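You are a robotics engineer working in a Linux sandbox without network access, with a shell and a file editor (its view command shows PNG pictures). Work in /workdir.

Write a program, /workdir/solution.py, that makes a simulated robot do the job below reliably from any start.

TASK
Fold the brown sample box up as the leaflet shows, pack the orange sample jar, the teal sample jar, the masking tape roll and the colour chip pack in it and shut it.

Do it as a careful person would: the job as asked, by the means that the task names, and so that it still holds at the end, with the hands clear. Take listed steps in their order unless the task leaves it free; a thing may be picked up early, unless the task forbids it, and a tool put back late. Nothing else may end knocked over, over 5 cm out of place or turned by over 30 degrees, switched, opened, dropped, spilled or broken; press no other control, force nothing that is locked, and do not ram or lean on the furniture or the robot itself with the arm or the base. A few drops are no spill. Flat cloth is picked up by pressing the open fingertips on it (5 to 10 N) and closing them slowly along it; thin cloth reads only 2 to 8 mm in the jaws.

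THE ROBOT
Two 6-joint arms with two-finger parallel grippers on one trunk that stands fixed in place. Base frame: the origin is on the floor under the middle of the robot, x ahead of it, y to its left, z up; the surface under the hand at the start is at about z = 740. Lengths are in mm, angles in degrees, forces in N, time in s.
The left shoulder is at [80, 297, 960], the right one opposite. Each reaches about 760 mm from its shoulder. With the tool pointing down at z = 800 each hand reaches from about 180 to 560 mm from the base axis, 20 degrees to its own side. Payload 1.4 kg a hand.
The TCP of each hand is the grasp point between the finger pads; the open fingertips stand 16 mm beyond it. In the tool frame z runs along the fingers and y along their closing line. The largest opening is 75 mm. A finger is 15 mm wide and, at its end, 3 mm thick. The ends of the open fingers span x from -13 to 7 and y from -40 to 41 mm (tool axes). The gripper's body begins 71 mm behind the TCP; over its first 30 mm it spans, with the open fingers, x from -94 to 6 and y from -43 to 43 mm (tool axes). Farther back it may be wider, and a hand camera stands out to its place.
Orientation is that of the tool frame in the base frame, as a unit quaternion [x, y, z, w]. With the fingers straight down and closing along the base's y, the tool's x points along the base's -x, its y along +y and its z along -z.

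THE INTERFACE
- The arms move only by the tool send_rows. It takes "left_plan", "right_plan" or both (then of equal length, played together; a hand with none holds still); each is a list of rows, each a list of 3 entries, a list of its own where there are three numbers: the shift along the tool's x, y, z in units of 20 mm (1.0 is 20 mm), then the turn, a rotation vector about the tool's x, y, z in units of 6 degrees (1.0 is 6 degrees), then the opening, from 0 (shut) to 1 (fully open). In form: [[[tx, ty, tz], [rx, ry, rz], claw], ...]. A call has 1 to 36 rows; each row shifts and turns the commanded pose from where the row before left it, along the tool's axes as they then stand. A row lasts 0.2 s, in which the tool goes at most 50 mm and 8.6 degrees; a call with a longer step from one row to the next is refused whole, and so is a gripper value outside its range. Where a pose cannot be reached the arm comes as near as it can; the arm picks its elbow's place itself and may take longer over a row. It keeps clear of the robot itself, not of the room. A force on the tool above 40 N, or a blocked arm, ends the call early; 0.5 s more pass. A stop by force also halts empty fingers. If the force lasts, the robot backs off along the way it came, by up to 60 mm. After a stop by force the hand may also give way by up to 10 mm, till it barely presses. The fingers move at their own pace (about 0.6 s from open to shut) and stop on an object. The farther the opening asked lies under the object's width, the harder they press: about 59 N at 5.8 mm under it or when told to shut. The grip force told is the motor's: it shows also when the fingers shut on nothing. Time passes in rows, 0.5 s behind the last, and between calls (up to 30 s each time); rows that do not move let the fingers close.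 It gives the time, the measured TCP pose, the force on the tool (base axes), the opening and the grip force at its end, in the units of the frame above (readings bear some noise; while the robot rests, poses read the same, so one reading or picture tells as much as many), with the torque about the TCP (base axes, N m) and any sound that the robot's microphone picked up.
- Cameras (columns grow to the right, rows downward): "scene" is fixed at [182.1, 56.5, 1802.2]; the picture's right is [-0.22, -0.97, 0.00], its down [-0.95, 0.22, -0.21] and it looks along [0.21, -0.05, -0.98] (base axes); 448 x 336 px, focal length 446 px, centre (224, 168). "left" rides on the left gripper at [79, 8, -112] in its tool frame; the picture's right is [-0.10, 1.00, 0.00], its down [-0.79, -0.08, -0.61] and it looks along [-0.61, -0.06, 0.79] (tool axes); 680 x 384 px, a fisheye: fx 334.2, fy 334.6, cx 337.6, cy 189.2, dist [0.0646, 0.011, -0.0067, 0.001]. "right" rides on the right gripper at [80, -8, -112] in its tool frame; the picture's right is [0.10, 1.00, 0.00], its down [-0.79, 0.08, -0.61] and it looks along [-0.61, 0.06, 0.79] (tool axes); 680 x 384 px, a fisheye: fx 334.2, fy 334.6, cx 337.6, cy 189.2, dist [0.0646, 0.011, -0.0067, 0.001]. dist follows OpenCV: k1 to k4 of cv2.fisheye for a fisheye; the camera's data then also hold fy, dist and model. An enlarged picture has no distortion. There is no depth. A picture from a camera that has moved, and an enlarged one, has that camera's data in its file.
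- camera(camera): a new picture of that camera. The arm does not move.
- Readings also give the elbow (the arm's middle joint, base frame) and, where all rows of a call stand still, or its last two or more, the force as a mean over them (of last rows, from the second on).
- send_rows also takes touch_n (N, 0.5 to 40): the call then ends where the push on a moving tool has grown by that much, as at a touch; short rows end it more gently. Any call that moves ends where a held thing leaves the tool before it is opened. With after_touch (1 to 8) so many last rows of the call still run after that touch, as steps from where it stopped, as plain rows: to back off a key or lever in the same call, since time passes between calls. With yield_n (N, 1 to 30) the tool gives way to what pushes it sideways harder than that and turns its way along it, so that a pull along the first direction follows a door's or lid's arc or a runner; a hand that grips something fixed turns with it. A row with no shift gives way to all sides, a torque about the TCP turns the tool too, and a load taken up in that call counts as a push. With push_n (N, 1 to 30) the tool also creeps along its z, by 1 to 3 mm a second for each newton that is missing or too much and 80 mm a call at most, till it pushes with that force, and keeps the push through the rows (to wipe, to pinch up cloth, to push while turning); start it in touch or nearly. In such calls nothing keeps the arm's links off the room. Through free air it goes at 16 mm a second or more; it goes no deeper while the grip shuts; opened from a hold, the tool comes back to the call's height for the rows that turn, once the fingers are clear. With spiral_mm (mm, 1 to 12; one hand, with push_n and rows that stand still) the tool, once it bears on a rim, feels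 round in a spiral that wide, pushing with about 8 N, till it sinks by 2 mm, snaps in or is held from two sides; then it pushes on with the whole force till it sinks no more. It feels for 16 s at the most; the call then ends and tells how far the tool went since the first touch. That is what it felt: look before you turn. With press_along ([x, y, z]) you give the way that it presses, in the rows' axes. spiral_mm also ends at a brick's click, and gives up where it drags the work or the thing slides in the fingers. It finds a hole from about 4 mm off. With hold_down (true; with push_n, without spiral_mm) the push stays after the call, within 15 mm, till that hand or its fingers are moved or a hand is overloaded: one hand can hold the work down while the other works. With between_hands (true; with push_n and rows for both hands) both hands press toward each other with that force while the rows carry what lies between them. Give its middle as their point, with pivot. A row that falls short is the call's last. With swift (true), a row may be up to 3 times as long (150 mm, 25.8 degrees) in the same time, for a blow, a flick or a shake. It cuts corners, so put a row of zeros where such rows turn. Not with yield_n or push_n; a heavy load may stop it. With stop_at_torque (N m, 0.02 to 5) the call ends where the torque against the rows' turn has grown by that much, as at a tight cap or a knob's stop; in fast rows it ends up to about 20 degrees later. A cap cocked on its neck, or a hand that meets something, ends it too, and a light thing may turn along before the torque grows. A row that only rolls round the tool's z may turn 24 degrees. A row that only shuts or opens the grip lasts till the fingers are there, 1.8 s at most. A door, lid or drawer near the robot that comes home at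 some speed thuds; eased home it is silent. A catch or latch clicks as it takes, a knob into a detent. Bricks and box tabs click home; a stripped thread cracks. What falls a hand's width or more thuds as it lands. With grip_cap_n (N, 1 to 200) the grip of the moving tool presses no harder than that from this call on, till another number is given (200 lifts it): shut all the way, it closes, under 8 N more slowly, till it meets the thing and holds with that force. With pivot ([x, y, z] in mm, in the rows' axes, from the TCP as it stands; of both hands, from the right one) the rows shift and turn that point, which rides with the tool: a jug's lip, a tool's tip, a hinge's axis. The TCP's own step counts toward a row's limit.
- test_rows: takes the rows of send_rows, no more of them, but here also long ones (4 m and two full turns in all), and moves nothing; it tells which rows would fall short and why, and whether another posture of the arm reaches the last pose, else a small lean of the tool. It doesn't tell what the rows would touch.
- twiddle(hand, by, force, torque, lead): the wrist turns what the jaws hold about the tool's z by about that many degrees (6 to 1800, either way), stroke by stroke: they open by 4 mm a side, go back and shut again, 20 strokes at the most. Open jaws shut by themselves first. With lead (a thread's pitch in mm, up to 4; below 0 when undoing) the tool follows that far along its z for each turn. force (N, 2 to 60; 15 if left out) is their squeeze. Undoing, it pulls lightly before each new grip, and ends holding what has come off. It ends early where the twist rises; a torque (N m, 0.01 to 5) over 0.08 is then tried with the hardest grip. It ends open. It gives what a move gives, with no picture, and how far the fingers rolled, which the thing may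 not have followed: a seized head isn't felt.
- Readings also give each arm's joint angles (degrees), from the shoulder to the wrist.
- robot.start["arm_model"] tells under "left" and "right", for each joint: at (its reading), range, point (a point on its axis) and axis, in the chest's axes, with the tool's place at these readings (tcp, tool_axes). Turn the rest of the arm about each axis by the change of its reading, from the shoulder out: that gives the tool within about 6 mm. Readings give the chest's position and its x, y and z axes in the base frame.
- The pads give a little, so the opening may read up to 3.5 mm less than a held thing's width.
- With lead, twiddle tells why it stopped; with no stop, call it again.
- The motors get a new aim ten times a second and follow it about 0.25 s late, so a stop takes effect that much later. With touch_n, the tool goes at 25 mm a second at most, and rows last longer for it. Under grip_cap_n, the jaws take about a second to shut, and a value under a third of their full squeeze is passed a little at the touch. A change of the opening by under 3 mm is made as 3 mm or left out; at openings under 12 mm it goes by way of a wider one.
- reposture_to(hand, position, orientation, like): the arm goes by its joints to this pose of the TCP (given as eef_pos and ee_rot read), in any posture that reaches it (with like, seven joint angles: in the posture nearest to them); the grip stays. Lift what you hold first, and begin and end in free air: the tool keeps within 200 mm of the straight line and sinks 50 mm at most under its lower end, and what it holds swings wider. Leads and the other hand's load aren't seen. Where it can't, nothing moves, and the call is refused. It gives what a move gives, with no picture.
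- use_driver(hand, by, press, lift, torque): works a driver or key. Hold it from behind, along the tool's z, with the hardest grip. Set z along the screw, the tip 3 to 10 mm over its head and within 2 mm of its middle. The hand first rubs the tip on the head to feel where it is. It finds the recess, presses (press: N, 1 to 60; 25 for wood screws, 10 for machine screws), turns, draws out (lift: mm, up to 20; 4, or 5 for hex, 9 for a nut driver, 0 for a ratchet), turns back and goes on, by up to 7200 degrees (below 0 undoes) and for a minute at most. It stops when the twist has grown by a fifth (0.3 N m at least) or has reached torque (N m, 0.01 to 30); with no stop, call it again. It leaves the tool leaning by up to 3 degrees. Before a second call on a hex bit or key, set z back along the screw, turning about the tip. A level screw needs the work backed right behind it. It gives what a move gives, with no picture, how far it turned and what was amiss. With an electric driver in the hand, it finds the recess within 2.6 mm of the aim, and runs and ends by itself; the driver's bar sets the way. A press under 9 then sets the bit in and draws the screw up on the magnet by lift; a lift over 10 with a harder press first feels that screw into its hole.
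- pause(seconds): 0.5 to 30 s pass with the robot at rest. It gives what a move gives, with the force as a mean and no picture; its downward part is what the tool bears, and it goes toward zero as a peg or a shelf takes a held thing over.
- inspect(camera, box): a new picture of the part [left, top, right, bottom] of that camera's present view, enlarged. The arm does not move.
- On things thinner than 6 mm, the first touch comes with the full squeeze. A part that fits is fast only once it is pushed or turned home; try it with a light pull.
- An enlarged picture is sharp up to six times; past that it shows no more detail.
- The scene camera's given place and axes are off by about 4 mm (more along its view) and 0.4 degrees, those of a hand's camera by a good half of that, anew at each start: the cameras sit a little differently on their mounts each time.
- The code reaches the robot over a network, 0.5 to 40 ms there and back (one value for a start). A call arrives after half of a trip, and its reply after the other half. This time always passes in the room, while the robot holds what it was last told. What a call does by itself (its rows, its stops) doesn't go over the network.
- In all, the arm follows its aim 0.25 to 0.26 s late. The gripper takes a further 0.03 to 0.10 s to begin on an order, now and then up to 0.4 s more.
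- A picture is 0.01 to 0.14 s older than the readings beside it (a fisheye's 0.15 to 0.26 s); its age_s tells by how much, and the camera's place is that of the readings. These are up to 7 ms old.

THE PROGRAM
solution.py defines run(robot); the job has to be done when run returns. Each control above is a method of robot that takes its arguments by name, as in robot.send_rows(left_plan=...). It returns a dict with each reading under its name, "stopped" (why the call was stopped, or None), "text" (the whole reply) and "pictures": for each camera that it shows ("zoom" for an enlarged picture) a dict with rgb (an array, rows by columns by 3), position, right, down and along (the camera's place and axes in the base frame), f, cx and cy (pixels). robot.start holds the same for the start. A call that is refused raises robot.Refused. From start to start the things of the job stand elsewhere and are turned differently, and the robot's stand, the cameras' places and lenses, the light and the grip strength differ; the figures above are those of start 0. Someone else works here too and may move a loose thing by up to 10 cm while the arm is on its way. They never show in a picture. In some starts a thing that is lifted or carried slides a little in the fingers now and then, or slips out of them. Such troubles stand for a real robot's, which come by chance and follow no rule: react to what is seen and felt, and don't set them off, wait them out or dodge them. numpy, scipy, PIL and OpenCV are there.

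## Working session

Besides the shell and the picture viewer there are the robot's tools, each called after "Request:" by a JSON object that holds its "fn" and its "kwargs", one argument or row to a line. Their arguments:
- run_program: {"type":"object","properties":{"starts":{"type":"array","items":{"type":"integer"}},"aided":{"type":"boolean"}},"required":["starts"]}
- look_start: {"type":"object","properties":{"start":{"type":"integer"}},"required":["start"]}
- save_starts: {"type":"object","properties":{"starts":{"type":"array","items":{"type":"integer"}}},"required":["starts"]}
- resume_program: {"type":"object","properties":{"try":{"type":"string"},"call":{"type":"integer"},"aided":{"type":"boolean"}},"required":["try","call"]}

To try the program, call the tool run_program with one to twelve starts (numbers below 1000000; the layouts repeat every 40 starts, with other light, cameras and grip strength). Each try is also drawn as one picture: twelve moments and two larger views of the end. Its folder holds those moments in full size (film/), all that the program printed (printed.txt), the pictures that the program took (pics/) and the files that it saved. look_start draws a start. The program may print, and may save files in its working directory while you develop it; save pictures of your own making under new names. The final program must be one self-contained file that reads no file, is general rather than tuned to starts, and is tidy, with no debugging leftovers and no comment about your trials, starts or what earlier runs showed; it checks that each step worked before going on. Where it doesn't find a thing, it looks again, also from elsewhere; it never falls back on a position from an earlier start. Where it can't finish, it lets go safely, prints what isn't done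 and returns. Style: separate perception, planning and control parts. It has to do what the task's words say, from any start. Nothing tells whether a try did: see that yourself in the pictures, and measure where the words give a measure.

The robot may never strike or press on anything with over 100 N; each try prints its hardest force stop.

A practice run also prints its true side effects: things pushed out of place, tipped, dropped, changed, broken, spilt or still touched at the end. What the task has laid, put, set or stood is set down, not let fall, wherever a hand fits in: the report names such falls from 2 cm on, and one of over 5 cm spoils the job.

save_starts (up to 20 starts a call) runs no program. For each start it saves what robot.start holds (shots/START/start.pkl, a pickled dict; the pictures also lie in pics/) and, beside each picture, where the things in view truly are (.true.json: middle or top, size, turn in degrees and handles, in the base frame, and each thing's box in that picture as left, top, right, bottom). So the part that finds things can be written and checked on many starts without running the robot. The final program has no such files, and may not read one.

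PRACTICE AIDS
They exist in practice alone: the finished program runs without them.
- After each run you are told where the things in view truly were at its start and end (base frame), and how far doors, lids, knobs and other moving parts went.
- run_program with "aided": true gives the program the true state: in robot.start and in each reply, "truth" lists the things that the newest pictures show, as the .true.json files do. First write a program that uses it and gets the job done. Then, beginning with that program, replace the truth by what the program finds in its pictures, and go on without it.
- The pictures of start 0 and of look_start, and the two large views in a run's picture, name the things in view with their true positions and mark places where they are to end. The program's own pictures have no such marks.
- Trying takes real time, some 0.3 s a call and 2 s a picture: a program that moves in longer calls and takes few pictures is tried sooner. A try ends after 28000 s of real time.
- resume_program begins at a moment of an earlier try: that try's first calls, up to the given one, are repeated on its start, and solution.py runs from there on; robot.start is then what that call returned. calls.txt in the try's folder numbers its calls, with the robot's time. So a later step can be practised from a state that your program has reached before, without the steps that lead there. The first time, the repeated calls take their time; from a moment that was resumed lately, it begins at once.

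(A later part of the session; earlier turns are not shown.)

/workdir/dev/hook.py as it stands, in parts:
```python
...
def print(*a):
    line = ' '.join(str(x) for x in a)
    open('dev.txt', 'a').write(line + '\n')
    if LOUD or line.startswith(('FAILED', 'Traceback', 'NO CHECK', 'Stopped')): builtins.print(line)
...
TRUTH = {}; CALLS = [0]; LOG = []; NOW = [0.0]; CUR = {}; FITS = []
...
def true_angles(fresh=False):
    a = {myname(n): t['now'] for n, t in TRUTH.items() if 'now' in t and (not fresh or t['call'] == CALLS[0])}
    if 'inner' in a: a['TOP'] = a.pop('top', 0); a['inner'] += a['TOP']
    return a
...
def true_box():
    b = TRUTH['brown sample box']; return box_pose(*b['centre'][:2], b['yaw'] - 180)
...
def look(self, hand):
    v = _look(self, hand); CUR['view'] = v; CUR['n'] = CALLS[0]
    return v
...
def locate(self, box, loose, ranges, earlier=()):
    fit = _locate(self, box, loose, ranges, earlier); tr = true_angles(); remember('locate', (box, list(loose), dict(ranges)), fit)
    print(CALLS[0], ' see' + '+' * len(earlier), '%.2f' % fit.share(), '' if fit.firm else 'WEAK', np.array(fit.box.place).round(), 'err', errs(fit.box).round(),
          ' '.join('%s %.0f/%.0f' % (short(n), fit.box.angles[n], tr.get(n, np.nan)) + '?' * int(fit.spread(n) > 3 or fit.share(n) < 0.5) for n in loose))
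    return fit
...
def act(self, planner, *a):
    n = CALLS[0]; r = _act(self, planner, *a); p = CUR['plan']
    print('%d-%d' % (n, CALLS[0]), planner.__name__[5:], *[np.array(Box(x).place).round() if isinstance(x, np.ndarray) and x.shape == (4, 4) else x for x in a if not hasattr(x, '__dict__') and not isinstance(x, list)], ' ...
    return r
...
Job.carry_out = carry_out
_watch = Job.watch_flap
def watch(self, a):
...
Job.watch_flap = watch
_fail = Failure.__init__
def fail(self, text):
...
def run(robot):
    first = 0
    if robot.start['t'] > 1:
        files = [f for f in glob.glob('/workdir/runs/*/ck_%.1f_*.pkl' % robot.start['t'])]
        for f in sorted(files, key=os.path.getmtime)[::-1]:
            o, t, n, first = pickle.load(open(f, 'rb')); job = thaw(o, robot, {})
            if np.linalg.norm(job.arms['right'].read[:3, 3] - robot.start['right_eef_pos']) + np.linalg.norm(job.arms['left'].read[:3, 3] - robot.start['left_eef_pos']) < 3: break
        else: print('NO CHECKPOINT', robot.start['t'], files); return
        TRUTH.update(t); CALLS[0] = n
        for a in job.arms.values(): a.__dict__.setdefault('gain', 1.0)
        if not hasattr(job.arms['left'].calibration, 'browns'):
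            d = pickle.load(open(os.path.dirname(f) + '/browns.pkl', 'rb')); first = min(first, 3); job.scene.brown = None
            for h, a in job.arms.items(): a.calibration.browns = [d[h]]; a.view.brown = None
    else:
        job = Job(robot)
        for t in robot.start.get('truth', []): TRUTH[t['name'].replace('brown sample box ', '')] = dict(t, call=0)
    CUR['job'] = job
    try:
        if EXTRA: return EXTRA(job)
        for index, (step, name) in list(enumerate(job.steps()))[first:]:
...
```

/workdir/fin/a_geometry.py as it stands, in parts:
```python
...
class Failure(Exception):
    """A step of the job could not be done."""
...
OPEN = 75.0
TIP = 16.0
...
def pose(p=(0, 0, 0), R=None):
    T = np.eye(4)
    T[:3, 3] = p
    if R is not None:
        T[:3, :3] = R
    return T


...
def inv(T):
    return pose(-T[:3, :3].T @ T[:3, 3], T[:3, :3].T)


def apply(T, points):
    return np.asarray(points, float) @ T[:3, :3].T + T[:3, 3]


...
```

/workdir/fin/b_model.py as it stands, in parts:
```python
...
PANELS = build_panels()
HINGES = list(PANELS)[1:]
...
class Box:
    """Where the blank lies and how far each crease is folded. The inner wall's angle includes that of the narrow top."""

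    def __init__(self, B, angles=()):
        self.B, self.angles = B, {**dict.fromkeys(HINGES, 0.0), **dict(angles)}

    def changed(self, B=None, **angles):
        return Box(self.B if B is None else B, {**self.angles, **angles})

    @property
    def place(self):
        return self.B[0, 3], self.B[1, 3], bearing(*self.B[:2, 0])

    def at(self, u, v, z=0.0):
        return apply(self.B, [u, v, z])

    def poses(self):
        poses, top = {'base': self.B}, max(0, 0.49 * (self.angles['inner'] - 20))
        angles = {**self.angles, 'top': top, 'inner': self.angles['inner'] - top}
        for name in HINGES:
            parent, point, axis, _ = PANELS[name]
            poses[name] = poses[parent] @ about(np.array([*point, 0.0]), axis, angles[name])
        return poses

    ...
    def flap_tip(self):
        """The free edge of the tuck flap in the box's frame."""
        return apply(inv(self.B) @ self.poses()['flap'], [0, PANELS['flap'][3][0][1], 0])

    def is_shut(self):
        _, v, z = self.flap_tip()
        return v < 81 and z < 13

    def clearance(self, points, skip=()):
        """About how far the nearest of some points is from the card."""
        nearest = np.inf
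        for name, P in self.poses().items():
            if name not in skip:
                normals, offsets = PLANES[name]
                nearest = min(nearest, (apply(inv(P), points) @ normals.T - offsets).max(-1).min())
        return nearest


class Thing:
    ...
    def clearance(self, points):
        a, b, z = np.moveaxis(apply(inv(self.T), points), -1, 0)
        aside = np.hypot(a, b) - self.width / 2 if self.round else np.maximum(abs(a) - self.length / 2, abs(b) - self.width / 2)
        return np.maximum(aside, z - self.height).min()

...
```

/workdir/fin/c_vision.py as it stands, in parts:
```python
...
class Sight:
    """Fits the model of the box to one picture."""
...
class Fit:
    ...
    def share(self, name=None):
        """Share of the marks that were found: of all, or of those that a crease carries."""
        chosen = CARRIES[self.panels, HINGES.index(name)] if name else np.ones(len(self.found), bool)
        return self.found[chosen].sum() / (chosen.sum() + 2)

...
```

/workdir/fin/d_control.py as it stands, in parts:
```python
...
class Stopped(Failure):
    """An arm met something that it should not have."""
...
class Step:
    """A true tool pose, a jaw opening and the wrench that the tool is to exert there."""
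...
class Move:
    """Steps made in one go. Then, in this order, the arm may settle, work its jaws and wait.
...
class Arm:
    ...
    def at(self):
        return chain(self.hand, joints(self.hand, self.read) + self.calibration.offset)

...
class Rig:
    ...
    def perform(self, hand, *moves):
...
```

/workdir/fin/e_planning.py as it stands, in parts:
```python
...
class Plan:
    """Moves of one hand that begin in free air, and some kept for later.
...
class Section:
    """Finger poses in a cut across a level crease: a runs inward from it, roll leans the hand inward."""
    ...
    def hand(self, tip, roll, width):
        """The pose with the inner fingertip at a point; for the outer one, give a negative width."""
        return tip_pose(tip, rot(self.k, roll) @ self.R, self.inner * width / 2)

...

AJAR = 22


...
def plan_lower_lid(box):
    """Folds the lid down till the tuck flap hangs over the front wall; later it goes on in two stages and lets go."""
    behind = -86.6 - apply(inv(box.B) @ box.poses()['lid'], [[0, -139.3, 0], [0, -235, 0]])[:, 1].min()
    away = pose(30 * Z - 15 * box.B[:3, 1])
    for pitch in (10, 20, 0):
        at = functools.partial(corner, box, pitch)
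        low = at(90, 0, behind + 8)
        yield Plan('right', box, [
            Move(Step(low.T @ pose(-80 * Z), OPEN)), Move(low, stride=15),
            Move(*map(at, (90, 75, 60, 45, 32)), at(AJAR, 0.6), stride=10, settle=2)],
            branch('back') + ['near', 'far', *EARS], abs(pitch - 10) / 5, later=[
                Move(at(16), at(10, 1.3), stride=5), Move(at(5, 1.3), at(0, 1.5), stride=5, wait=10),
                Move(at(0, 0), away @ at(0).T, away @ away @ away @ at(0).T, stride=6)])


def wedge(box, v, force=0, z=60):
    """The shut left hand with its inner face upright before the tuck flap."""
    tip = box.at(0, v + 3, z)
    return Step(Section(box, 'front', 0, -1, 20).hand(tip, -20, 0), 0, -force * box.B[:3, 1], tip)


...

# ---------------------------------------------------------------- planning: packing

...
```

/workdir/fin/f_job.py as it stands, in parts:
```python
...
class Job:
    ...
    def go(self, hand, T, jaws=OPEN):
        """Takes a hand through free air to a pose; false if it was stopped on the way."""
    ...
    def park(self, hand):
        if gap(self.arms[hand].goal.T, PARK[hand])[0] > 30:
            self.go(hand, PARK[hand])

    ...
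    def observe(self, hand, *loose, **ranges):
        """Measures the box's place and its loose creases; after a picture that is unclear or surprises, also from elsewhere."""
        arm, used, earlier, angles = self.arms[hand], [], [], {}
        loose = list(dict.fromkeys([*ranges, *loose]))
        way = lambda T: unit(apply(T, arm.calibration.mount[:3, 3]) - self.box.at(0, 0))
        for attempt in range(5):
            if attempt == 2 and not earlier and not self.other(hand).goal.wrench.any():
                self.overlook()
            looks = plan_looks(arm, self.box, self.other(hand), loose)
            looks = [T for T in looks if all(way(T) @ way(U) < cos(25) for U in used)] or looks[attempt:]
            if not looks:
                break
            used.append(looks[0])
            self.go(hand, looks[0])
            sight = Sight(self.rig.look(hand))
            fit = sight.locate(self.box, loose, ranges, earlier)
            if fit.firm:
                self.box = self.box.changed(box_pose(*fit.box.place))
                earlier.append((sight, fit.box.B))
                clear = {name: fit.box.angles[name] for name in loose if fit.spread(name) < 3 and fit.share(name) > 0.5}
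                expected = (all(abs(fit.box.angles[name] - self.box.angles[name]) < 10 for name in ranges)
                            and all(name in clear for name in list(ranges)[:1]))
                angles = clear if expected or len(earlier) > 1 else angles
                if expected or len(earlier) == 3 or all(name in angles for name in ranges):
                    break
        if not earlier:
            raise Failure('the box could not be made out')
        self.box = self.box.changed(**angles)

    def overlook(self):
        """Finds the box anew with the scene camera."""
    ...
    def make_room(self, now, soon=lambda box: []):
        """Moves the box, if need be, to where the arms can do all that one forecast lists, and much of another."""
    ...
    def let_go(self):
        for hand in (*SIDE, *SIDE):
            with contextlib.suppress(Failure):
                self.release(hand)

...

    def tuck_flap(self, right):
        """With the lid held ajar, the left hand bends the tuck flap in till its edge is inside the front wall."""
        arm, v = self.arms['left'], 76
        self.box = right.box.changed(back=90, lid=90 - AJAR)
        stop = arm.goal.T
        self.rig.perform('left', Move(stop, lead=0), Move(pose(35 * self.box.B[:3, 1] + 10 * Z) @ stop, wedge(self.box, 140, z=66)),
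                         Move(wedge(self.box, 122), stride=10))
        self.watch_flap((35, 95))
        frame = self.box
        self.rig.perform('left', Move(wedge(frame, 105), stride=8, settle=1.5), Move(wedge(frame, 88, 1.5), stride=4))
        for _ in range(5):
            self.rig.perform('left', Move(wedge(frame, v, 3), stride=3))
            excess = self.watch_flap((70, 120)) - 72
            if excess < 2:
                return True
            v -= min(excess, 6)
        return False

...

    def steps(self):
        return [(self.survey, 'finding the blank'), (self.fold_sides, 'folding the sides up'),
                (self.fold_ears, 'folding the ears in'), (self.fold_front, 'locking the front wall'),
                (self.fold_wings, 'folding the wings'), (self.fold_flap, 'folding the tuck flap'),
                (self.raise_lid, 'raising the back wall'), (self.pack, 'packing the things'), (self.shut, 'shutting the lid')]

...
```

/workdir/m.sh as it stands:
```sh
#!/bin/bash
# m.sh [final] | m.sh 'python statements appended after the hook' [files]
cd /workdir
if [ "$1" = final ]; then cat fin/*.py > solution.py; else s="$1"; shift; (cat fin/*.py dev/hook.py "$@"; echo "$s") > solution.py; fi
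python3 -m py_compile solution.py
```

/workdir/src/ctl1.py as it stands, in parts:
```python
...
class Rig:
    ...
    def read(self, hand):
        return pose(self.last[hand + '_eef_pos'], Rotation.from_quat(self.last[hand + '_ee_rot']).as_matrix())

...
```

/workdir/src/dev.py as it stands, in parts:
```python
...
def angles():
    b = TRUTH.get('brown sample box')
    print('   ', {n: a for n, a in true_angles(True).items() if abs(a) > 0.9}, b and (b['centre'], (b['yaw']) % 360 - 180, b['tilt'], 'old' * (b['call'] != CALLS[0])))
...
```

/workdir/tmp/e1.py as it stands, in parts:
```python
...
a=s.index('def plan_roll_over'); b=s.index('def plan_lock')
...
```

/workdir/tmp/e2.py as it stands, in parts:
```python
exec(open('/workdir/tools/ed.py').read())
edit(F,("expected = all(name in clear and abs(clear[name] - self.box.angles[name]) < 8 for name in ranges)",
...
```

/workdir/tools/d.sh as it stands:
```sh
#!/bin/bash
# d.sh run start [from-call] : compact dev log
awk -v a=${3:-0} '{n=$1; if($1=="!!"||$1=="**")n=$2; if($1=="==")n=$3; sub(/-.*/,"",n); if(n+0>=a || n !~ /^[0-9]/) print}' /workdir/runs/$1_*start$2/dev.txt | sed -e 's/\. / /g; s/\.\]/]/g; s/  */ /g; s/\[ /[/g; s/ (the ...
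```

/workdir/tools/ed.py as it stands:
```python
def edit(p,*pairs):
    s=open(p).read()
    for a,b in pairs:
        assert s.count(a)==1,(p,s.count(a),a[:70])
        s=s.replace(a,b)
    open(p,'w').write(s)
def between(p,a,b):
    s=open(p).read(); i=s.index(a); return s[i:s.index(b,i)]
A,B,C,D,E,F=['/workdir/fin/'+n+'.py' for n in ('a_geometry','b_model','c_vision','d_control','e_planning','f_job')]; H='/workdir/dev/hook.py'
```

```bash
cd /workdir && python3 - <<'EOF'
exec(open('tools/ed.py').read())
edit(F, (between(F, "    def tuck_flap(self, right):", "    def steps(self):"), '''    def watch_wedge(self):
        """Gives the left fingertips' place in the box's frame, as that hand's camera shows it."""
        fit = Sight(self.rig.look('left')).locate(self.box, ['lid', 'flap'], {'lid': (50, 86), 'flap': (40, 115)})
        if fit.share() < 0.4:
            raise Stopped('the tuck flap could not be made out')
        self.box = fit.box
        return apply(inv(fit.box.B) @ self.arms['left'].at, TIP * Z)

    def tuck_flap(self):
        """With the lid held ajar, the left hand bends the tuck flap in and comes down on top of the front wall."""
        frame, aim, force = self.box, np.array([125, 66.0]), 0
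        self.rig.perform('left', Move(wedge(frame, 143, 70)))
        for _ in range(10):
            self.rig.perform('left', Move(wedge(frame, *aim, force), stride=6))
            _, v, z = self.watch_wedge()
            if v < 78.5:
                return self.rig.perform('left', Move(wedge(frame, aim[0], aim[1] + 55 - z, force + 1, 4), lead=0))
            ahead = np.clip(v - 88, min(v - 76, 12), 22) * (z > 60 or v > 112)
            aim += [-ahead, 64 - z]
            force = np.interp(v - ahead, (76, 105), (4, 0))
        raise Stopped('the tuck flap would not go in')

    def close_lid(self, left, right):
        """The left hand is the box's backstop and the flap's guide while the right one folds the lid down."""
        arm, (dip, press, leave, reopen) = self.arms['left'], right.later
        self.box, v = left.box.changed(back=90, lid=90 - AJAR), left.box.B[:3, 1]
        stop = arm.goal
        self.rig.perform('left', Move(stop.T, lead=0), Move(pose(35 * v + 10 * Z) @ stop.T))
        try:
            self.tuck_flap()
        except Stopped:
            self.rig.perform('left', Move(wedge(left.box, 143, 70), Step(pose(35 * v + 10 * Z) @ stop.T, stop.jaws), stop, stride=12))
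            return self.rig.perform('right', reopen)
        self.rig.perform('right', dip)
        T = arm.at
        self.rig.perform('left', Move(pose(8 * v + 8 * Z) @ T, pose(25 * v + 50 * Z) @ T, stride=6))
        self.rig.perform('right', press, leave)

    def shut(self):
        for _ in range(4):
            self.make_room(forecast_closing)
            self.park('right')
            left = self.act(plan_backstop)
            right = left and self.act(plan_lower_lid)
            if right:
                with contextlib.suppress(Stopped):
                    self.close_lid(left, right)
            self.box = self.box.changed(swings=LID_SWINGS, **SHUT)
            self.let_go()
            self.observe('right', 'flap', back=(30, 94), lid=(0, 100))
            if self.box.is_shut():
                return
        raise Failure('the lid would not stay shut')

'''),
("        self.box = self.box.changed(**angles)\n\n    def overlook", "        self.box = self.box.changed(swings=(), **angles)\n\n    def overlook"))
edit(B, ('''    """Where the blank lies and how far each crease is folded. The inner wall's angle includes that of the narrow top."""

    def __init__(self, B, angles=()):
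        self.B, self.angles = B, {**dict.fromkeys(HINGES, 0.0), **dict(angles)}

    def changed(self, B=None, **angles):
        return Box(self.B if B is None else B, {**self.angles, **angles})
''', '''    """Where the blank lies and how far each crease is folded. The inner wall's angle includes that of the narrow top.

    `swings` lists other angles that creases may have sprung to unseen; the hands keep clear of those too.
    """

    def __init__(self, B, angles=(), swings=()):
        self.B, self.angles, self.swings = B, {**dict.fromkeys(HINGES, 0.0), **dict(angles)}, swings

    def changed(self, B=None, swings=None, **angles):
        return Box(self.B if B is None else B, {**self.angles, **angles}, self.swings if swings is None else swings)
'''),
("""        nearest = np.inf
        for name, P in self.poses().items():
            if name not in skip:""", """        nearest = min((self.changed(swings=(), **swing).clearance(points, skip) for swing in self.swings), default=np.inf)
        for name, P in self.poses().items():
            if name not in skip:"""))
edit(E, ("AJAR = 22\n", """AJAR = 27
SHUT = {'back': 89, 'lid': 92, 'flap': 87}
LID_SWINGS = [{'back': back, 'lid': lid, 'flap': 60} for back, lid in ((45, 10), (50, 30), (50, 50), (65, 55), (75, 65), (85, 75))]
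"""),
('''    """Folds the lid down till the tuck flap hangs over the front wall; later it goes on in two stages and lets go."""''',
 '''    """Folds the lid down till the tuck flap hangs over the front wall.

    Its later moves dip the flap into the box, press the lid home and leave it, or else open it again.
    """'''),
("(90, 75, 60, 45, 32)), at(AJAR, 0.6)", "(90, 75, 60, 47, 36)), at(AJAR, 0.6)"),
("""                Move(at(16), at(10, 1.3), stride=5), Move(at(5, 1.3), at(0, 1.5), stride=5, wait=10),
                Move(at(0, 0), away @ at(0).T, away @ away @ away @ at(0).T, stride=6)])""",
"""                Move(at(18), at(10, 1.3), stride=5), Move(at(5, 1.3), at(0, 1.5), stride=5, wait=10),
                Move(at(0, 0), away @ at(0).T, away @ away @ away @ at(0).T, stride=6),
                Move(*(at(opening, 0.5) for opening in (36, 47, 60, 75)), at(90, 0), at(90, 0, 60), stride=10)])"""),
(between(E, "def wedge(box, v", "# ---------------------------------------------------------------- planning: packing"), '''def wedge(box, v, z, inward=0, down=0):
    """The shut left hand with its inner face upright before the tuck flap."""
    tip = box.at(0, v, z)
    return Step(Section(box, 'front', 0, -1, 20).hand(tip, -20, 0), 0, -inward * box.B[:3, 1] - down * Z, tip)


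def plan_wedge(box):
    yield Plan('left', box, [Move(wedge(box, 125, 66)), Move(wedge(box, 76, 60, 4))], list(PANELS))


'''))
edit(H, (between(H, "_watch = Job.watch_flap", "_fail = Failure"), """_watch = Job.watch_wedge
def watch(self):
    r = _watch(self); t = Box(true_box(), {k: x for k, x in true_angles().items() if k in HINGES}) if 'brown sample box' in TRUTH else self.box
    print('     flap', self.box.flap_tip()[1:], 'true', t.flap_tip()[1:], 'L', r, 'back %.0f' % t.angles['back'])
    return r
Job.watch_wedge = watch
"""), ("        for a in job.arms.values(): a.__dict__.setdefault('gain', 1.0)\n", "        for a in job.arms.values(): a.__dict__.setdefault('gain', 1.0)\n        job.box.__dict__.setdefault('swings', ())\n"))
EOF
grep -n "Box(" fin/*.py | cut -c1-170; grep -n "== CK" runs/079_start2/dev.txt; ./m.sh "STOP=None"; grep -n " 1745\.\| 174[3-9]\." runs/079_start2/calls.txt
```

```text
fin/b_model.py:79:        return Box(self.B if B is None else B, {**self.angles, **angles}, self.swings if swings is None else swings)
fin/c_vision.py:283:            box = Box(box.B @ nudge(change), {name: box.angles[name] + turn for name, turn in zip(HINGES, change[6:])})
fin/c_vision.py:332:    return [Box(box_pose(*entry[1:])) for entry in sorted(found, reverse=True)]
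fin/c_vision.py:477:        return Box(box_pose(*x[-3:]))
22:== CK 601 t 1166 next fold_wings real 284
33:== CK 681 t 1326 next fold_wings real 456
34:== CK 682 t 1327 next fold_flap real 456
39:== CK 721 t 1393 next fold_flap real 524
40:== CK 722 t 1394 next raise_lid real 525
51:== CK 772 t 1509 next pack real 688
84:== CK 898 t 1745 next shut real 919
897:897 1743.7 s send_rows
898:898 1744.7 s pause
```

Request:
{"fn": "resume_program", "kwargs": {
  "try": "079_start2",
  "call": 898,
  "aided": true
}}

```text
start 2: the program ran to its end; ended at 1850 s after 49 calls; force stops 0; side effects: none; picture: runs/080_start2/film.png
truly, at the start (base frame, mm): brown sample box middle [454.0, -108.0, 741.0], turned 174.0 degrees; orange sample jar middle [427.0, 251.0, 759.0], turned -94.0 degrees; brown sample box inside top [453.0, -110.0, 743.0], turned 174.0 degrees; teal sample jar middle [422.0, 175.0, 759.0], turned -94.0 degrees; masking tape roll middle [517.0, 242.0, 753.0], turned 176.0 degrees; colour chip pack middle [512.0, 167.0, 753.0], turned -94.0 degrees; brown sample box right side middle [336.0, -95.0, 741.0], turned to 0.0 degrees (shut 90.0, open 0.0); brown sample box right front ear middle [348.0, 16.0, 741.0], turned to -0.0 degrees (shut 90.0, open 0.0); brown sample box right back ear middle [324.0, -207.0, 741.0], turned to 0.0 degrees (shut 90.0, open 0.0); picking tray middle [473.0, 209.0, 747.0], turned -94.0 degrees; brown sample box front wall middle [466.0, 5.0, 741.0], turned to -0.0 degrees (shut 90.0, open 0.0); brown sample box wall top middle [469.0, 34.0, 741.0], turned to -0.0 degrees (shut 90.0, open 0.0); brown sample box inner wall middle [472.0, 64.0, 741.0], turned to -0.0 degrees (shut 90.0,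 open 0.0); brown sample box back wall middle [442.0, -221.0, 741.0], turned to -0.0 degrees (shut 90.0, open 0.0); brown sample box right lid wing middle [323.0, -320.0, 741.0], turned to 0.0 degrees (shut 90.0, open 0.0); folded teal t-shirt middle [514.0, 478.0, 792.0], turned -90.0 degrees
truly, at the end (base frame, mm): brown sample box middle [413.0, -55.0, 741.0], turned 177.0 degrees; orange sample jar middle [422.0, -105.0, 758.0], turned -157.0 degrees; teal sample jar middle [363.0, -97.0, 758.0], turned -58.0 degrees; masking tape roll middle [452.0, -31.0, 752.0], turned -27.0 degrees; colour chip pack middle [377.0, -32.0, 752.0], turned -152.0 degrees; mini roller sleeve middle [367.0, -621.0, 770.0], turned 180.0 degrees; stencil brush middle [367.0, -679.0, 781.0], turned 180.0 degrees; folded teal t-shirt middle [514.0, 478.0, 792.0], turned -90.0 degrees; folded teal t-shirt middle [527.0, 477.0, 771.0], turned -89.0 degrees; sanding block middle [457.0, -575.0, 758.0], turned -90.0 degrees; folded teal t-shirt middle [518.0, 480.0, 750.0], turned -91.0 degrees; pink tape roll middle [367.0, -746.0, 749.0], turned 180.0 degrees; picking tray middle [473.0, 209.0, 747.0], turned -94.0 degrees; green tape roll middle [367.0, -829.0, 749.0], turned 180.0 degrees
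truly, parts that move: brown sample box right side turns from 90 (shut) to 0 (open) degrees: 0 at the start, 0 to 90 on the way, 89.8 at the end; brown sample box right front ear turns from 90 (shut) to 0 (open) degrees: -0 at the start, -0 to 89.6 on the way, 89.6 at the end; brown sample box right back ear turns from 90 (shut) to 0 (open) degrees: 0 at the start, 0 to 90.1 on the way, 89.5 at the end; brown sample box front wall turns from 90 (shut) to 0 (open) degrees: -0 at the start, -0 to 89.6 on the way, 89.5 at the end; brown sample box wall top turns from 90 (shut) to 0 (open) degrees: -0 at the start, -0 to 90.4 on the way, 88.8 at the end; brown sample box inner wall turns from 90 (shut) to 0 (open) degrees: -0 at the start, -0 to 90.4 on the way, 90.4 at the end; brown sample box back wall turns from 90 (shut) to 0 (open) degrees: -0 at the start, -0.1 to 90.5 on the way, 87.8 at the end; brown sample box right lid wing turns from 90 (shut) to 0 (open) degrees: 0 at the start, 0 to 151.4 on the way, 89.8 at the end
```

```bash
cd /workdir; W=190 tools/d.sh 080 2 | head -70; W=150 tools/d.sh 079 2 | head -20; python3 tmp/cr.py 079
```

```text
898-907 backstop room 50 cost 0 al 0.97/202 [-2.6 0.2 -6.7 0.3] 
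907-916 lower_lid room 27 cost 0 al 0.82/100 [-3.8 0 -3.6 0.7] 
922 see 0.82 [402 -67 -7] err [-11 -1 -1] lid 69/70 flap 75/56?
 flap [92.8 73 ] true [104.4 81.1] L [3.5 123.8 61.3] back 90
925 see 0.80 [404 -68 -7] err [-9 -2 -1] lid 70/70 flap 60/59
 flap [101 81.6] true [102.7 79.8] L [2.1 103.1 62.7] back 90
928 see 0.85 [388 -66 -7] err [-26 -1 -1] lid 67/66 flap 82/78
 flap [86.5 77.8] true [90.1 79.2] L [17.8 91.1 61.9] back 90
931 see 0.82 [402 -66 -6] err [-11 -3 -1] lid 64/63 flap 70/100?
 flap [92.1 94.9] true [72.8 80.8] L [4.1 74.2 63.8] back 90
942 see 0.96 [414 -54 -4] err [1 1 -1] back 85/88 lid 104/94 flap 87/85?
945 see+ 0.99 [413 -57 -4] err [0 -2 -1] back 88/88 lid 91/94 flap 87/85?
== CK 946 t 1847 next end real 939
453-463 carry [410 -160 5] room 13 cost 0 al 0.92/152 [0.6 1.1 -1.6 0.2] 
466 see 0.96 [413 -160 5] err [-2 -4 0] near 90/90 far 90/89
466-478 crease far wing room 18 cost 0 al 0.97/92 [-2.3 -4.6 0 0.2] 
481 see 0.95 [413 -161 5] err [-2 -2 -0] fw 0/0
484 see+ 0.97 [412 -166 5] err [-3 -7 -0] fw 0/0
484-498 crease far wing room 18 cost 0 al 0.95/98 [-1.5 0.1 -0.3 0.4] 
501 see 0.96 [414 -163 5] err [-2 -2 -0] fw 0/0
504 see+ 0.98 [413 -168 5] err [-3 -7 -0] fw 0/0
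504-517 crease far wing room 17 cost 0 al 0.95/100 [-2 0.3 -0.3 0.5] 
520 see 0.96 [415 -166 5] err [-2 -2 0] fw 1/0
523 see+ 0.97 [414 -170 5] err [-3 -6 0] fw 0/0
523-536 crease far wing room 17 cost 0 al 0.98/90 [-1.9 -0 -0.2 0.5] 
539 see 0.93 [415 -167 5] err [-2 -2 -0] fw 1/0
542 see+ 0.97 [414 -172 5] err [-3 -7 -0] fw 1/0
542-556 crease far wing room 17 cost 0 al 0.96/90 [-1.8 0.1 -0.3 0.5] 
559 see 0.96 [413 -171 5] err [-2 -2 -0] fw 4/4
562 see+ 0.98 [412 -175 5] err [-3 -6 -0] fw 4/4
562-576 crease far wing room 16 cost 0 al 0.97/89 [-1.9 0 -0.3 0.5] 
579 see 0.94 [417 -173 4] err [-2 -2 -1] fw 22/22
579-597 stand far wing 149 room 16 cost 0 al 0.97/102 [-2.7 -4.2 -0.1 0.3] 
079/ 2 far wing   0.3-> 0.1 c 1 p -1| a11.3 z-3.7 r-3.2 w 14.8 g 0.1 n  5 z 19| a 1.1 z-3.7 r-3.0 w -2.5 g 9.6 n -0 z 18| a 1.7 z-3.4 r40.8 w-12.1 g 0.1 n  2 z 17|
079/ 2 far wing   0.1-> 0.0 c 1 p -1| a11.5 z-3.8 r-3.1 w 14.5 g 0.0 n  1 z 18| a 2.6 z-4.0 r-3.0 w -2.0 g11.5 n  2 z 18| a 2.8 z-3.7 r40.3 w-12.6 g 0.1 n  2 z 18|
079/ 2 far wing   0.0-> 0.3 c 1 p -1| a11.6 z-3.8 r-3.1 w 14.8 g 0.1 n  3 z 19| a 1.7 z-4.2 r-2.9 w -2.5 g 9.7 n -3 z 19| a 3.2 z-3.8 r40.5 w-12.3 g 0.1 n  3 z 20|
079/ 2 far wing   0.3-> 0.5 c 1 p -1| a12.5 z-3.8 r-3.3 w 14.5 g 0.0 n  4 z 18| a 3.0 z-4.0 r-3.4 w -2.8 g 9.3 n  2 z 17| a 3.9 z-3.8 r40.2 w-11.5 g 0.0 n  4 z 20|
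079/ 2 far wing   0.5-> 3.8 c 1 p -1| a10.9 z-3.8 r-3.2 w 14.3 g 0.0 n -1 z 19| a 2.2 z-4.1 r-3.1 w -2.8 g10.0 n -1 z 17| a 2.0 z-3.9 r41.0 w-12.1 g 0.2 n  0 z 16|
079/ 2 far wing   3.8->22.2 c 1 p -1| a11.4 z-4.3 r-3.2 w 14.8 g 0.1 n -2 z 22| a 1.5 z-4.5 r-2.9 w -2.8 g12.3 n -3 z 20| a 6.2 z-3.0 r40.9 w -6.2 g24.6 n  3 z 21|
079/ 2 near wing  1.0->22.2 c-1 p  1| a 7.8 z-1.1 r-2.9 w 14.5 g 0.0 n -3 z 18| a 1.3 z-1.3 r-3.2 w -2.5 g 9.1 n -2 z 16| a 0.4 z 3.8 r40.5 w -8.1 g15.8 n -1 z 14|
079/ 2 flap       0.6->20.8 c 1 p  0| a10.6 z-1.7 r-2.1 w 15.1 g 0.1 n  0 z 19| a 0.4 z-1.9 r-2.3 w -2.6 g12.0 n -2 z 16| a 4.7 z-0.1 r39.5 w -6.2 g25.5 n -1 z 23|
```

```bash
cd /workdir
cp -r fin fin_080; ls runs | tail -3
```

```text
078_start2
079_start2
080_start2
```

View /workdir/runs/080_start2/film.png

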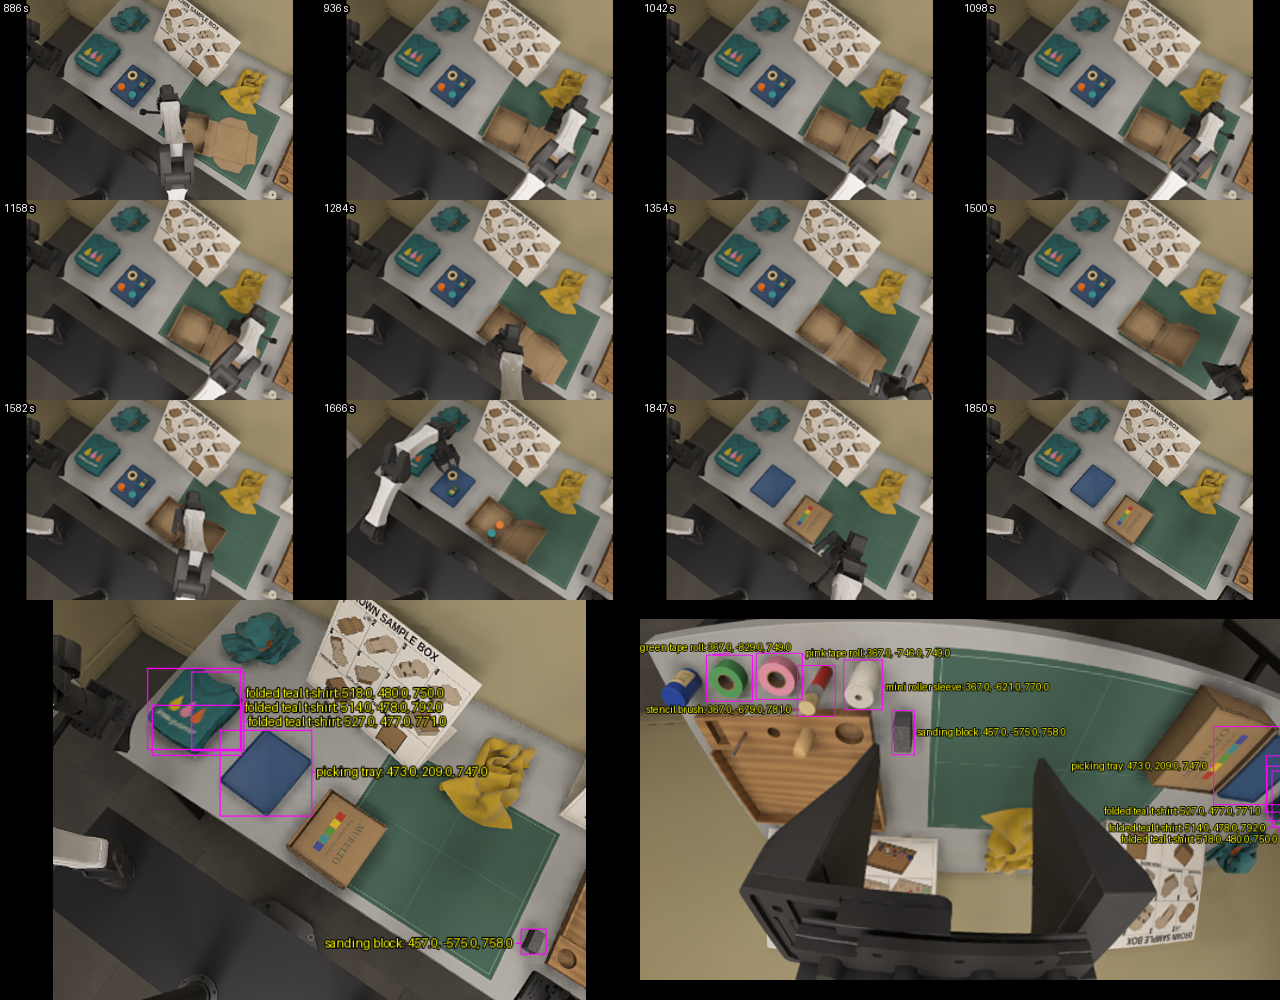

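```bash
cd /workdir && for r in 070 071 072 073 075; do echo "--- $r"; grep -E "front [0-9.]+ top|heard|stopped" runs/${r}_start2/dev.txt | sed -e 's/ \[ *[0-9].*//; s/front /f/; s/ top / t/; s/ in / i/; s/ sides / s/; s/ ears / e/' | cut -c1-125; done
```

```text
--- 070
377 2 a11.5 z74.5 r-47.3 w39.8 g0.1 F n-7 k-1 z4 | f90.5 t9.6 i30.4 s84.7 87.0 e90.5 90.1
380 3 a21.1 z59.5 r-37.9 w34.2 g0.6 F n-7 k-1 z8 | f90.7 t46.6 i38.4 s84.6 86.8 e93.9 96.4
382 4 a16.5 z19.3 r-19.2 w27.7 g1.9 F n-0 k1 z4 | f88.9 t94.1 i66.7 s89.6 89.6 e89.7 89.7
384 5 a22.5 z2.6 r-7.6 w27.7 g2.1 F n-2 k-0 z3 | f88.9 t94.7 i65.9 s89.7 89.7 e89.5 89.5
386 6 a22.9 z0.8 r-2.1 w27.4 g1.4 F n-5 k-2 z3 | f88.9 t94.8 i65.4 s89.7 89.7 e89.5 89.5
388 7 a22.3 z0.7 r0.7 w27.4 g1.6 F n-5 k-2 z5 | f88.9 t94.8 i65.1 s89.7 89.8 e89.5 89.5
391 8 a17.8 z2.0 r0.2 w21.3 g11.7 F n8 k2 z3 | f88.8 t81.9 i84.6 s88.7 88.9 e89.5 89.5
393 9 a9.4 z2.8 r0.4 w12.3 g6.6 F n8 k0 z1 | f89.7 t69.8 i106.6 s88.3 88.4 e89.6 89.6
   !! 395 stopped irow 2 (left hand): the held thing left the tool
399 sq a7.0 z5.2 r0.5 w8.7 g31.0 F n6 k2 z0 | f90.0 t71.8 i108.3 s88.4 88.4 e89.6 89.6
401 push8 a6.4 z3.0 r0.4 w8.7 g31.6 F n4 k2 z3 | f89.9 t71.8 i108.4 s88.4 88.4 e89.6 89.6
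403 push14 a5.4 z1.3 r0.5 w8.7 g30.9 F n5 k1 z9 | f89.9 t71.8 i108.4 s88.4 88.4 e89.6 89.6
405 push20 a5.0 z-0.3 r0.5 w8.7 g31.5 F n5 k1 z15 | f89.9 t71.8 i108.4 s88.4 88.4 e89.6 89.6
407 push26 a4.5 z-1.8 r0.7 w8.7 g30.4 F n1 k-0 z19 | f89.9 t72.0 i108.2 s88.4 88.4 e89.6 89.6
409 unload a6.6 z4.5 r0.2 w8.7 g30.9 F n-2 k-2 z-0 | f89.9 t72.1 i108.1 s88.4 88.4 e89.6 89.6
--- 071
380 3 a21.1 z59.7 r-38.0 w34.2 g0.5 F n-7 k-0 z7 | f90.7 t46.5 i38.1 s84.6 86.8 e94.0 96.5
   !! 381 stopped irow 5 (left hand): the held thing left the tool
384 4 a22.2 z32.6 r-20.1 w26.9 g2.0 F n1 k1 z6 | f87.7 t70.9 i73.2 s87.4 87.4 e89.4 89.4
386 5 a25.1 z24.5 r-0.7 w27.2 g3.0 F n-7 k-2 z0 | f88.8 t73.3 i77.8 s87.8 87.8 e90.3 90.3
   !! 388 stopped irow 1 (left hand): the held thing left the tool
391 6 a14.8 z25.5 r0.3 w17.6 g2.6 F n6 k2 z-0 | f88.9 t77.3 i88.3 s88.3 88.4 e89.7 89.5
   !! 392 stopped irow 1 (left hand): the held thing left the tool
396 7 a7.3 z26.1 r0.6 w9.8 g4.3 F n6 k1 z-0 | f89.9 t69.3 i109.3 s88.3 88.3 e89.9 89.6
398 push6 a7.8 z22.7 r0.3 w10.4 g6.9 F n6 k1 z6 | f89.9 t69.3 i109.3 s88.3 88.3 e89.9 89.6
400 push11 a6.9 z20.9 r0.3 w10.1 g3.8 F n2 k0 z7 | f89.9 t69.3 i109.3 s88.3 88.3 e89.9 89.6
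402 push16 a6.1 z12.1 r0.3 w10.4 g6.0 F n1 k-0 z10 | f89.9 t69.3 i109.3 s88.3 88.3 e89.9 89.6
   !! 403 stopped irow 1 (left hand): the held thing left the tool
406 push21 a5.3 z-1.2 r0.6 w9.5 g2.4 F n-2 k-1 z13 | f89.9 t70.6 i109.4 s88.4 88.4 e89.6 89.6
408 push26 a5.1 z-2.6 r0.6 w9.5 g2.7 F n1 k1 z17 | f89.9 t70.6 i109.4 s88.4 88.4 e89.6 89.6
410 unload a6.5 z3.4 r0.3 w9.5 g1.7 F n-2 k-0 z-3 | f89.9 t70.6 i109.5 s88.4 88.4 e89.6 89.6
--- 072
389 6 a13.5 z26.1 r0.4 w16.5 g2.8 F n9 k2 z-0 | f88.9 t77.6 i90.2 s88.4 88.4 e89.6 89.5
   !! 390 stopped irow 1 (left hand): the held thing left the tool
394 7 a7.1 z26.2 r0.4 w9.8 g3.9 F n2 k-0 z-1 | f89.9 t69.2 i109.7 s88.3 88.3 e89.9 89.6
   !! 395 stopped irow 4 (left hand): the held thing left the tool
398 push3 a1.7 z18.1 r1.1 w9.8 g4.4 F n12 k-0 z4 | f90.0 t69.7 i110.3 s88.3 88.3 e89.6 89.6
400 push10 a1.6 z12.5 r1.0 w10.1 g5.5 F n10 k-2 z6 | f90.0 t69.9 i110.1 s88.3 88.3 e89.6 89.6
402 push15 a-3.1 z-1.1 r1.8 w9.8 g4.6 F n9 k-0 z8 | f89.9 t71.7 i108.4 s88.4 88.4 e89.6 89.6
404 unload a2.4 z6.6 r1.0 w9.8 g3.3 F n-6 k-2 z-4 | f89.9 t71.3 i108.8 s88.4 88.4 e89.6 89.6
406 6 a9.5 z25.8 r1.3 w16.2 g2.4 F n-4 k0 z-5 | f89.2 t64.8 i104.4 s88.0 88.4 e89.5 89.6
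409 7 a3.2 z26.4 r1.2 w9.2 g7.9 F n6 k1 z-1 | f90.4 t69.6 i110.4 s88.3 88.3 e90.0 90.0
411 push3 a3.0 z25.3 r1.2 w9.2 g7.6 F n6 k3 z3 | f90.4 t69.6 i110.4 s88.3 88.3 e89.9 89.9
413 push10 a2.5 z23.6 r1.2 w9.2 g7.6 F n4 k2 z7 | f90.3 t69.6 i110.4 s88.3 88.3 e89.8 89.8
415 push15 a2.3 z21.0 r1.3 w9.5 g10.1 F n2 k1 z12 | f90.3 t69.6 i110.4 s88.3 88.3 e89.9 89.9
417 push20 a0.7 z8.6 r1.2 w9.5 g9.3 F n2 k1 z12 | f90.2 t70.8 i109.3 s88.4 88.4 e89.8 89.8
419 push25 a0.1 z-1.6 r1.4 w9.2 g7.7 F n1 k-1 z14 | f90.3 t71.1 i109.0 s88.4 88.4 e89.8 89.8
421 unload a2.2 z6.5 r1.3 w9.2 g8.4 F n-7 k-2 z-4 | f89.9 t71.0 i109.1 s88.4 88.4 e89.6 89.6
423 6 a6.8 z19.9 r1.5 w14.3 g2.9 F n-1 k-2 z-3 | f89.6 t66.6 i107.6 s88.2 88.3 e89.5 89.6
426 7 a3.1 z21.5 r1.5 w9.0 g16.2 F n9 k1 z-0 | f90.4 t67.7 i112.3 s88.3 88.3 e89.9 89.9
428 push3 a-1.3 z19.0 r2.2 w9.0 g17.2 F n9 k-1 z3 | f90.2 t67.7 i112.3 s88.2 88.3 e89.8 89.8
430 push10 a-1.7 z17.3 r1.8 w9.0 g16.7 F n7 k-1 z9 | f90.1 t67.8 i112.2 s88.2 88.3 e89.7 89.7
432 push15 a-2.3 z15.7 r1.8 w9.0 g16.9 F n8 k-2 z14 | f90.1 t67.8 i112.1 s88.2 88.3 e89.7 89.7
434 push20 a-4.1 z13.4 r2.1 w9.0 g16.5 F n8 k-2 z18 | f90.1 t68.1 i111.9 s88.2 88.3 e89.7 89.7
436 push25 a-4.2 z10.8 r2.4 w9.2 g18.6 F n6 k-2 z20 | f90.1 t68.8 i111.2 s88.3 88.3 e89.7 89.7
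   !! 437 stopped irow 1 (left hand): the force on the tool passed its limit at 48 N (the readings are from after the stop)
FAILED iextra the left arm was stopped: stopped in row 1 (left hand): the force on the tool passed its limit at 48 N (the rea
--- 073
380 3 a21.0 z59.8 r-38.0 w34.2 g0.5 F n-7 k-0 z7 | f90.7 t46.0 i38.3 s84.6 86.8 e93.9 96.4
   !! 381 stopped irow 3 (left hand): the held thing left the tool
384 4 a19.5 z44.9 r-28.2 w23.5 g5.1 F n-4 k0 z9 | f90.4 t60.9 i69.2 s86.4 87.7 e93.2 91.1
386 5 a18.7 z25.9 r-25.9 w23.5 g5.0 F n-3 k-0 z10 | f88.4 t82.9 i73.5 s88.6 88.6 e89.5 89.5
388 6 a19.2 z20.9 r-26.2 w24.4 g9.2 F n-1 k1 z15 | f88.5 t86.3 i72.6 s88.8 88.8 e89.5 89.5
390 7 a18.5 z15.8 r-25.6 w23.8 g45.1 F n-1 k0 z21 | f88.6 t89.1 i71.7 s89.0 89.0 e89.5 89.5
392 8 a14.8 z10.6 r-24.7 w23.8 g44.2 F n1 k2 z26 | f88.6 t89.6 i71.4 s89.0 89.0 e89.5 89.5
395 wait a14.8 z10.6 r-24.8 w23.8 g44.9 F n1 k2 z27 | f88.7 t89.9 i70.9 s89.1 89.1 e89.5 89.5
397 9 a21.9 z10.6 r-20.5 w25.2 g2.1 F n-4 k-1 z2 | f88.9 t90.9 i71.3 s89.2 89.2 e89.5 89.5
399 10 a22.7 z6.7 r-0.5 w25.2 g2.3 F n-7 k-1 z-1 | f88.9 t91.2 i70.8 s89.2 89.2 e89.5 89.5
402 11 a14.7 z8.4 r-0.1 w16.8 g9.5 F n8 k2 z-0 | f89.2 t74.7 i96.0 s88.3 88.4 e89.5 89.5
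   !! 403 stopped irow 1 (left hand): the held thing left the tool
407 12 a7.0 z8.7 r0.4 w9.2 g7.3 F n4 k-0 z-3 | f89.9 t71.0 i109.1 s88.4 88.4 e89.6 89.6
409 push8 a7.2 z6.7 r0.4 w9.2 g6.9 F n3 k1 z4 | f89.9 t71.0 i109.1 s88.4 88.4 e89.6 89.6
411 push14 a6.7 z4.8 r0.5 w9.5 g9.2 F n2 k0 z10 | f89.9 t74.3 i105.9 s88.5 88.5 e89.6 89.6
413 push20 a5.5 z-1.3 r0.6 w9.2 g8.3 F n3 k1 z15 | f89.9 t76.5 i103.8 s88.6 88.6 e89.6 89.6
415 unload a7.0 z3.3 r0.3 w9.2 g8.4 F n-2 k-1 z-3 | f89.9 t76.6 i103.7 s88.6 88.6 e89.6 89.6
417 open a13.9 z5.2 r0.6 w26.3 g0.1 F n7 k2 z-1 | f89.6 t76.6 i102.4 s88.7 88.7 e89.6 89.6
419 up a16.0 z67.0 r0.6 w26.3 g0.1 F n1 k0 z-2 | f89.6 t76.6 i102.4 s88.6 88.7 e89.6 89.6
--- 075
   !! 386 stopped irow 6 (left hand): the held thing left the tool
   !! 393 stopped irow 2 (left hand): the held thing left the tool
   !! 439 stopped irow 6 (left hand): the held thing left the tool
   !! 447 stopped irow 2 (left hand): the held thing left the tool
   !! 488 stopped irow 1 (left hand): the force on the tool passed its limit at 41 N (the readings are from after the stop)
   !! 540 stopped irow 1 (left hand): the force on the tool passed its limit at 42 N (the readings are from after the stop)
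   !! 576 stopped irow 2 (left hand): the held thing left the tool
   !! 627 stopped irow 2 (left hand): the held thing left the tool
   !! 635 stopped irow 6 (left hand): the held thing left the tool
   !! 643 stopped irow 2 (left hand): the held thing left the tool
   !! 686 stopped irow 1 (left hand): the force on the tool passed its limit at 43 N (the readings are from after the stop)
   !! 742 stopped irow 1 (left hand): the force on the tool passed its limit at 43 N (the readings are from after the stop)
   !! 789 stopped irow 2 (left hand): the force on the tool passed its limit at 53 N (the readings are from after the stop)
   !! 828 stopped irow 2 (left hand): the arm was blocked (hand on something outside)
   !! 829 stopped irow 2 (left hand): the held thing left the tool
   !! 888 stopped irow 6 (left hand): the held thing left the tool
   !! 895 stopped irow 2 (left hand): the held thing left the tool
   !! 941 stopped irow 6 (left hand): the held thing left the tool
   !! 949 stopped irow 2 (left hand): the held thing left the tool
   !! 991 stopped irow 1 (left hand): the force on the tool passed its limit at 41 N (the readings are from after the stop)
   !! 1045 stopped irow 1 (left hand): the force on the tool passed its limit at 45 N (the readings are from after the stop)
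   !! 1081 stopped irow 1 (left hand): the force on the tool passed its limit at 44 N (the readings are from after the stop)
   !! 1120 stopped irow 1 (left hand): the force on the tool passed its limit at 42 N (the readings are from after the stop)
```

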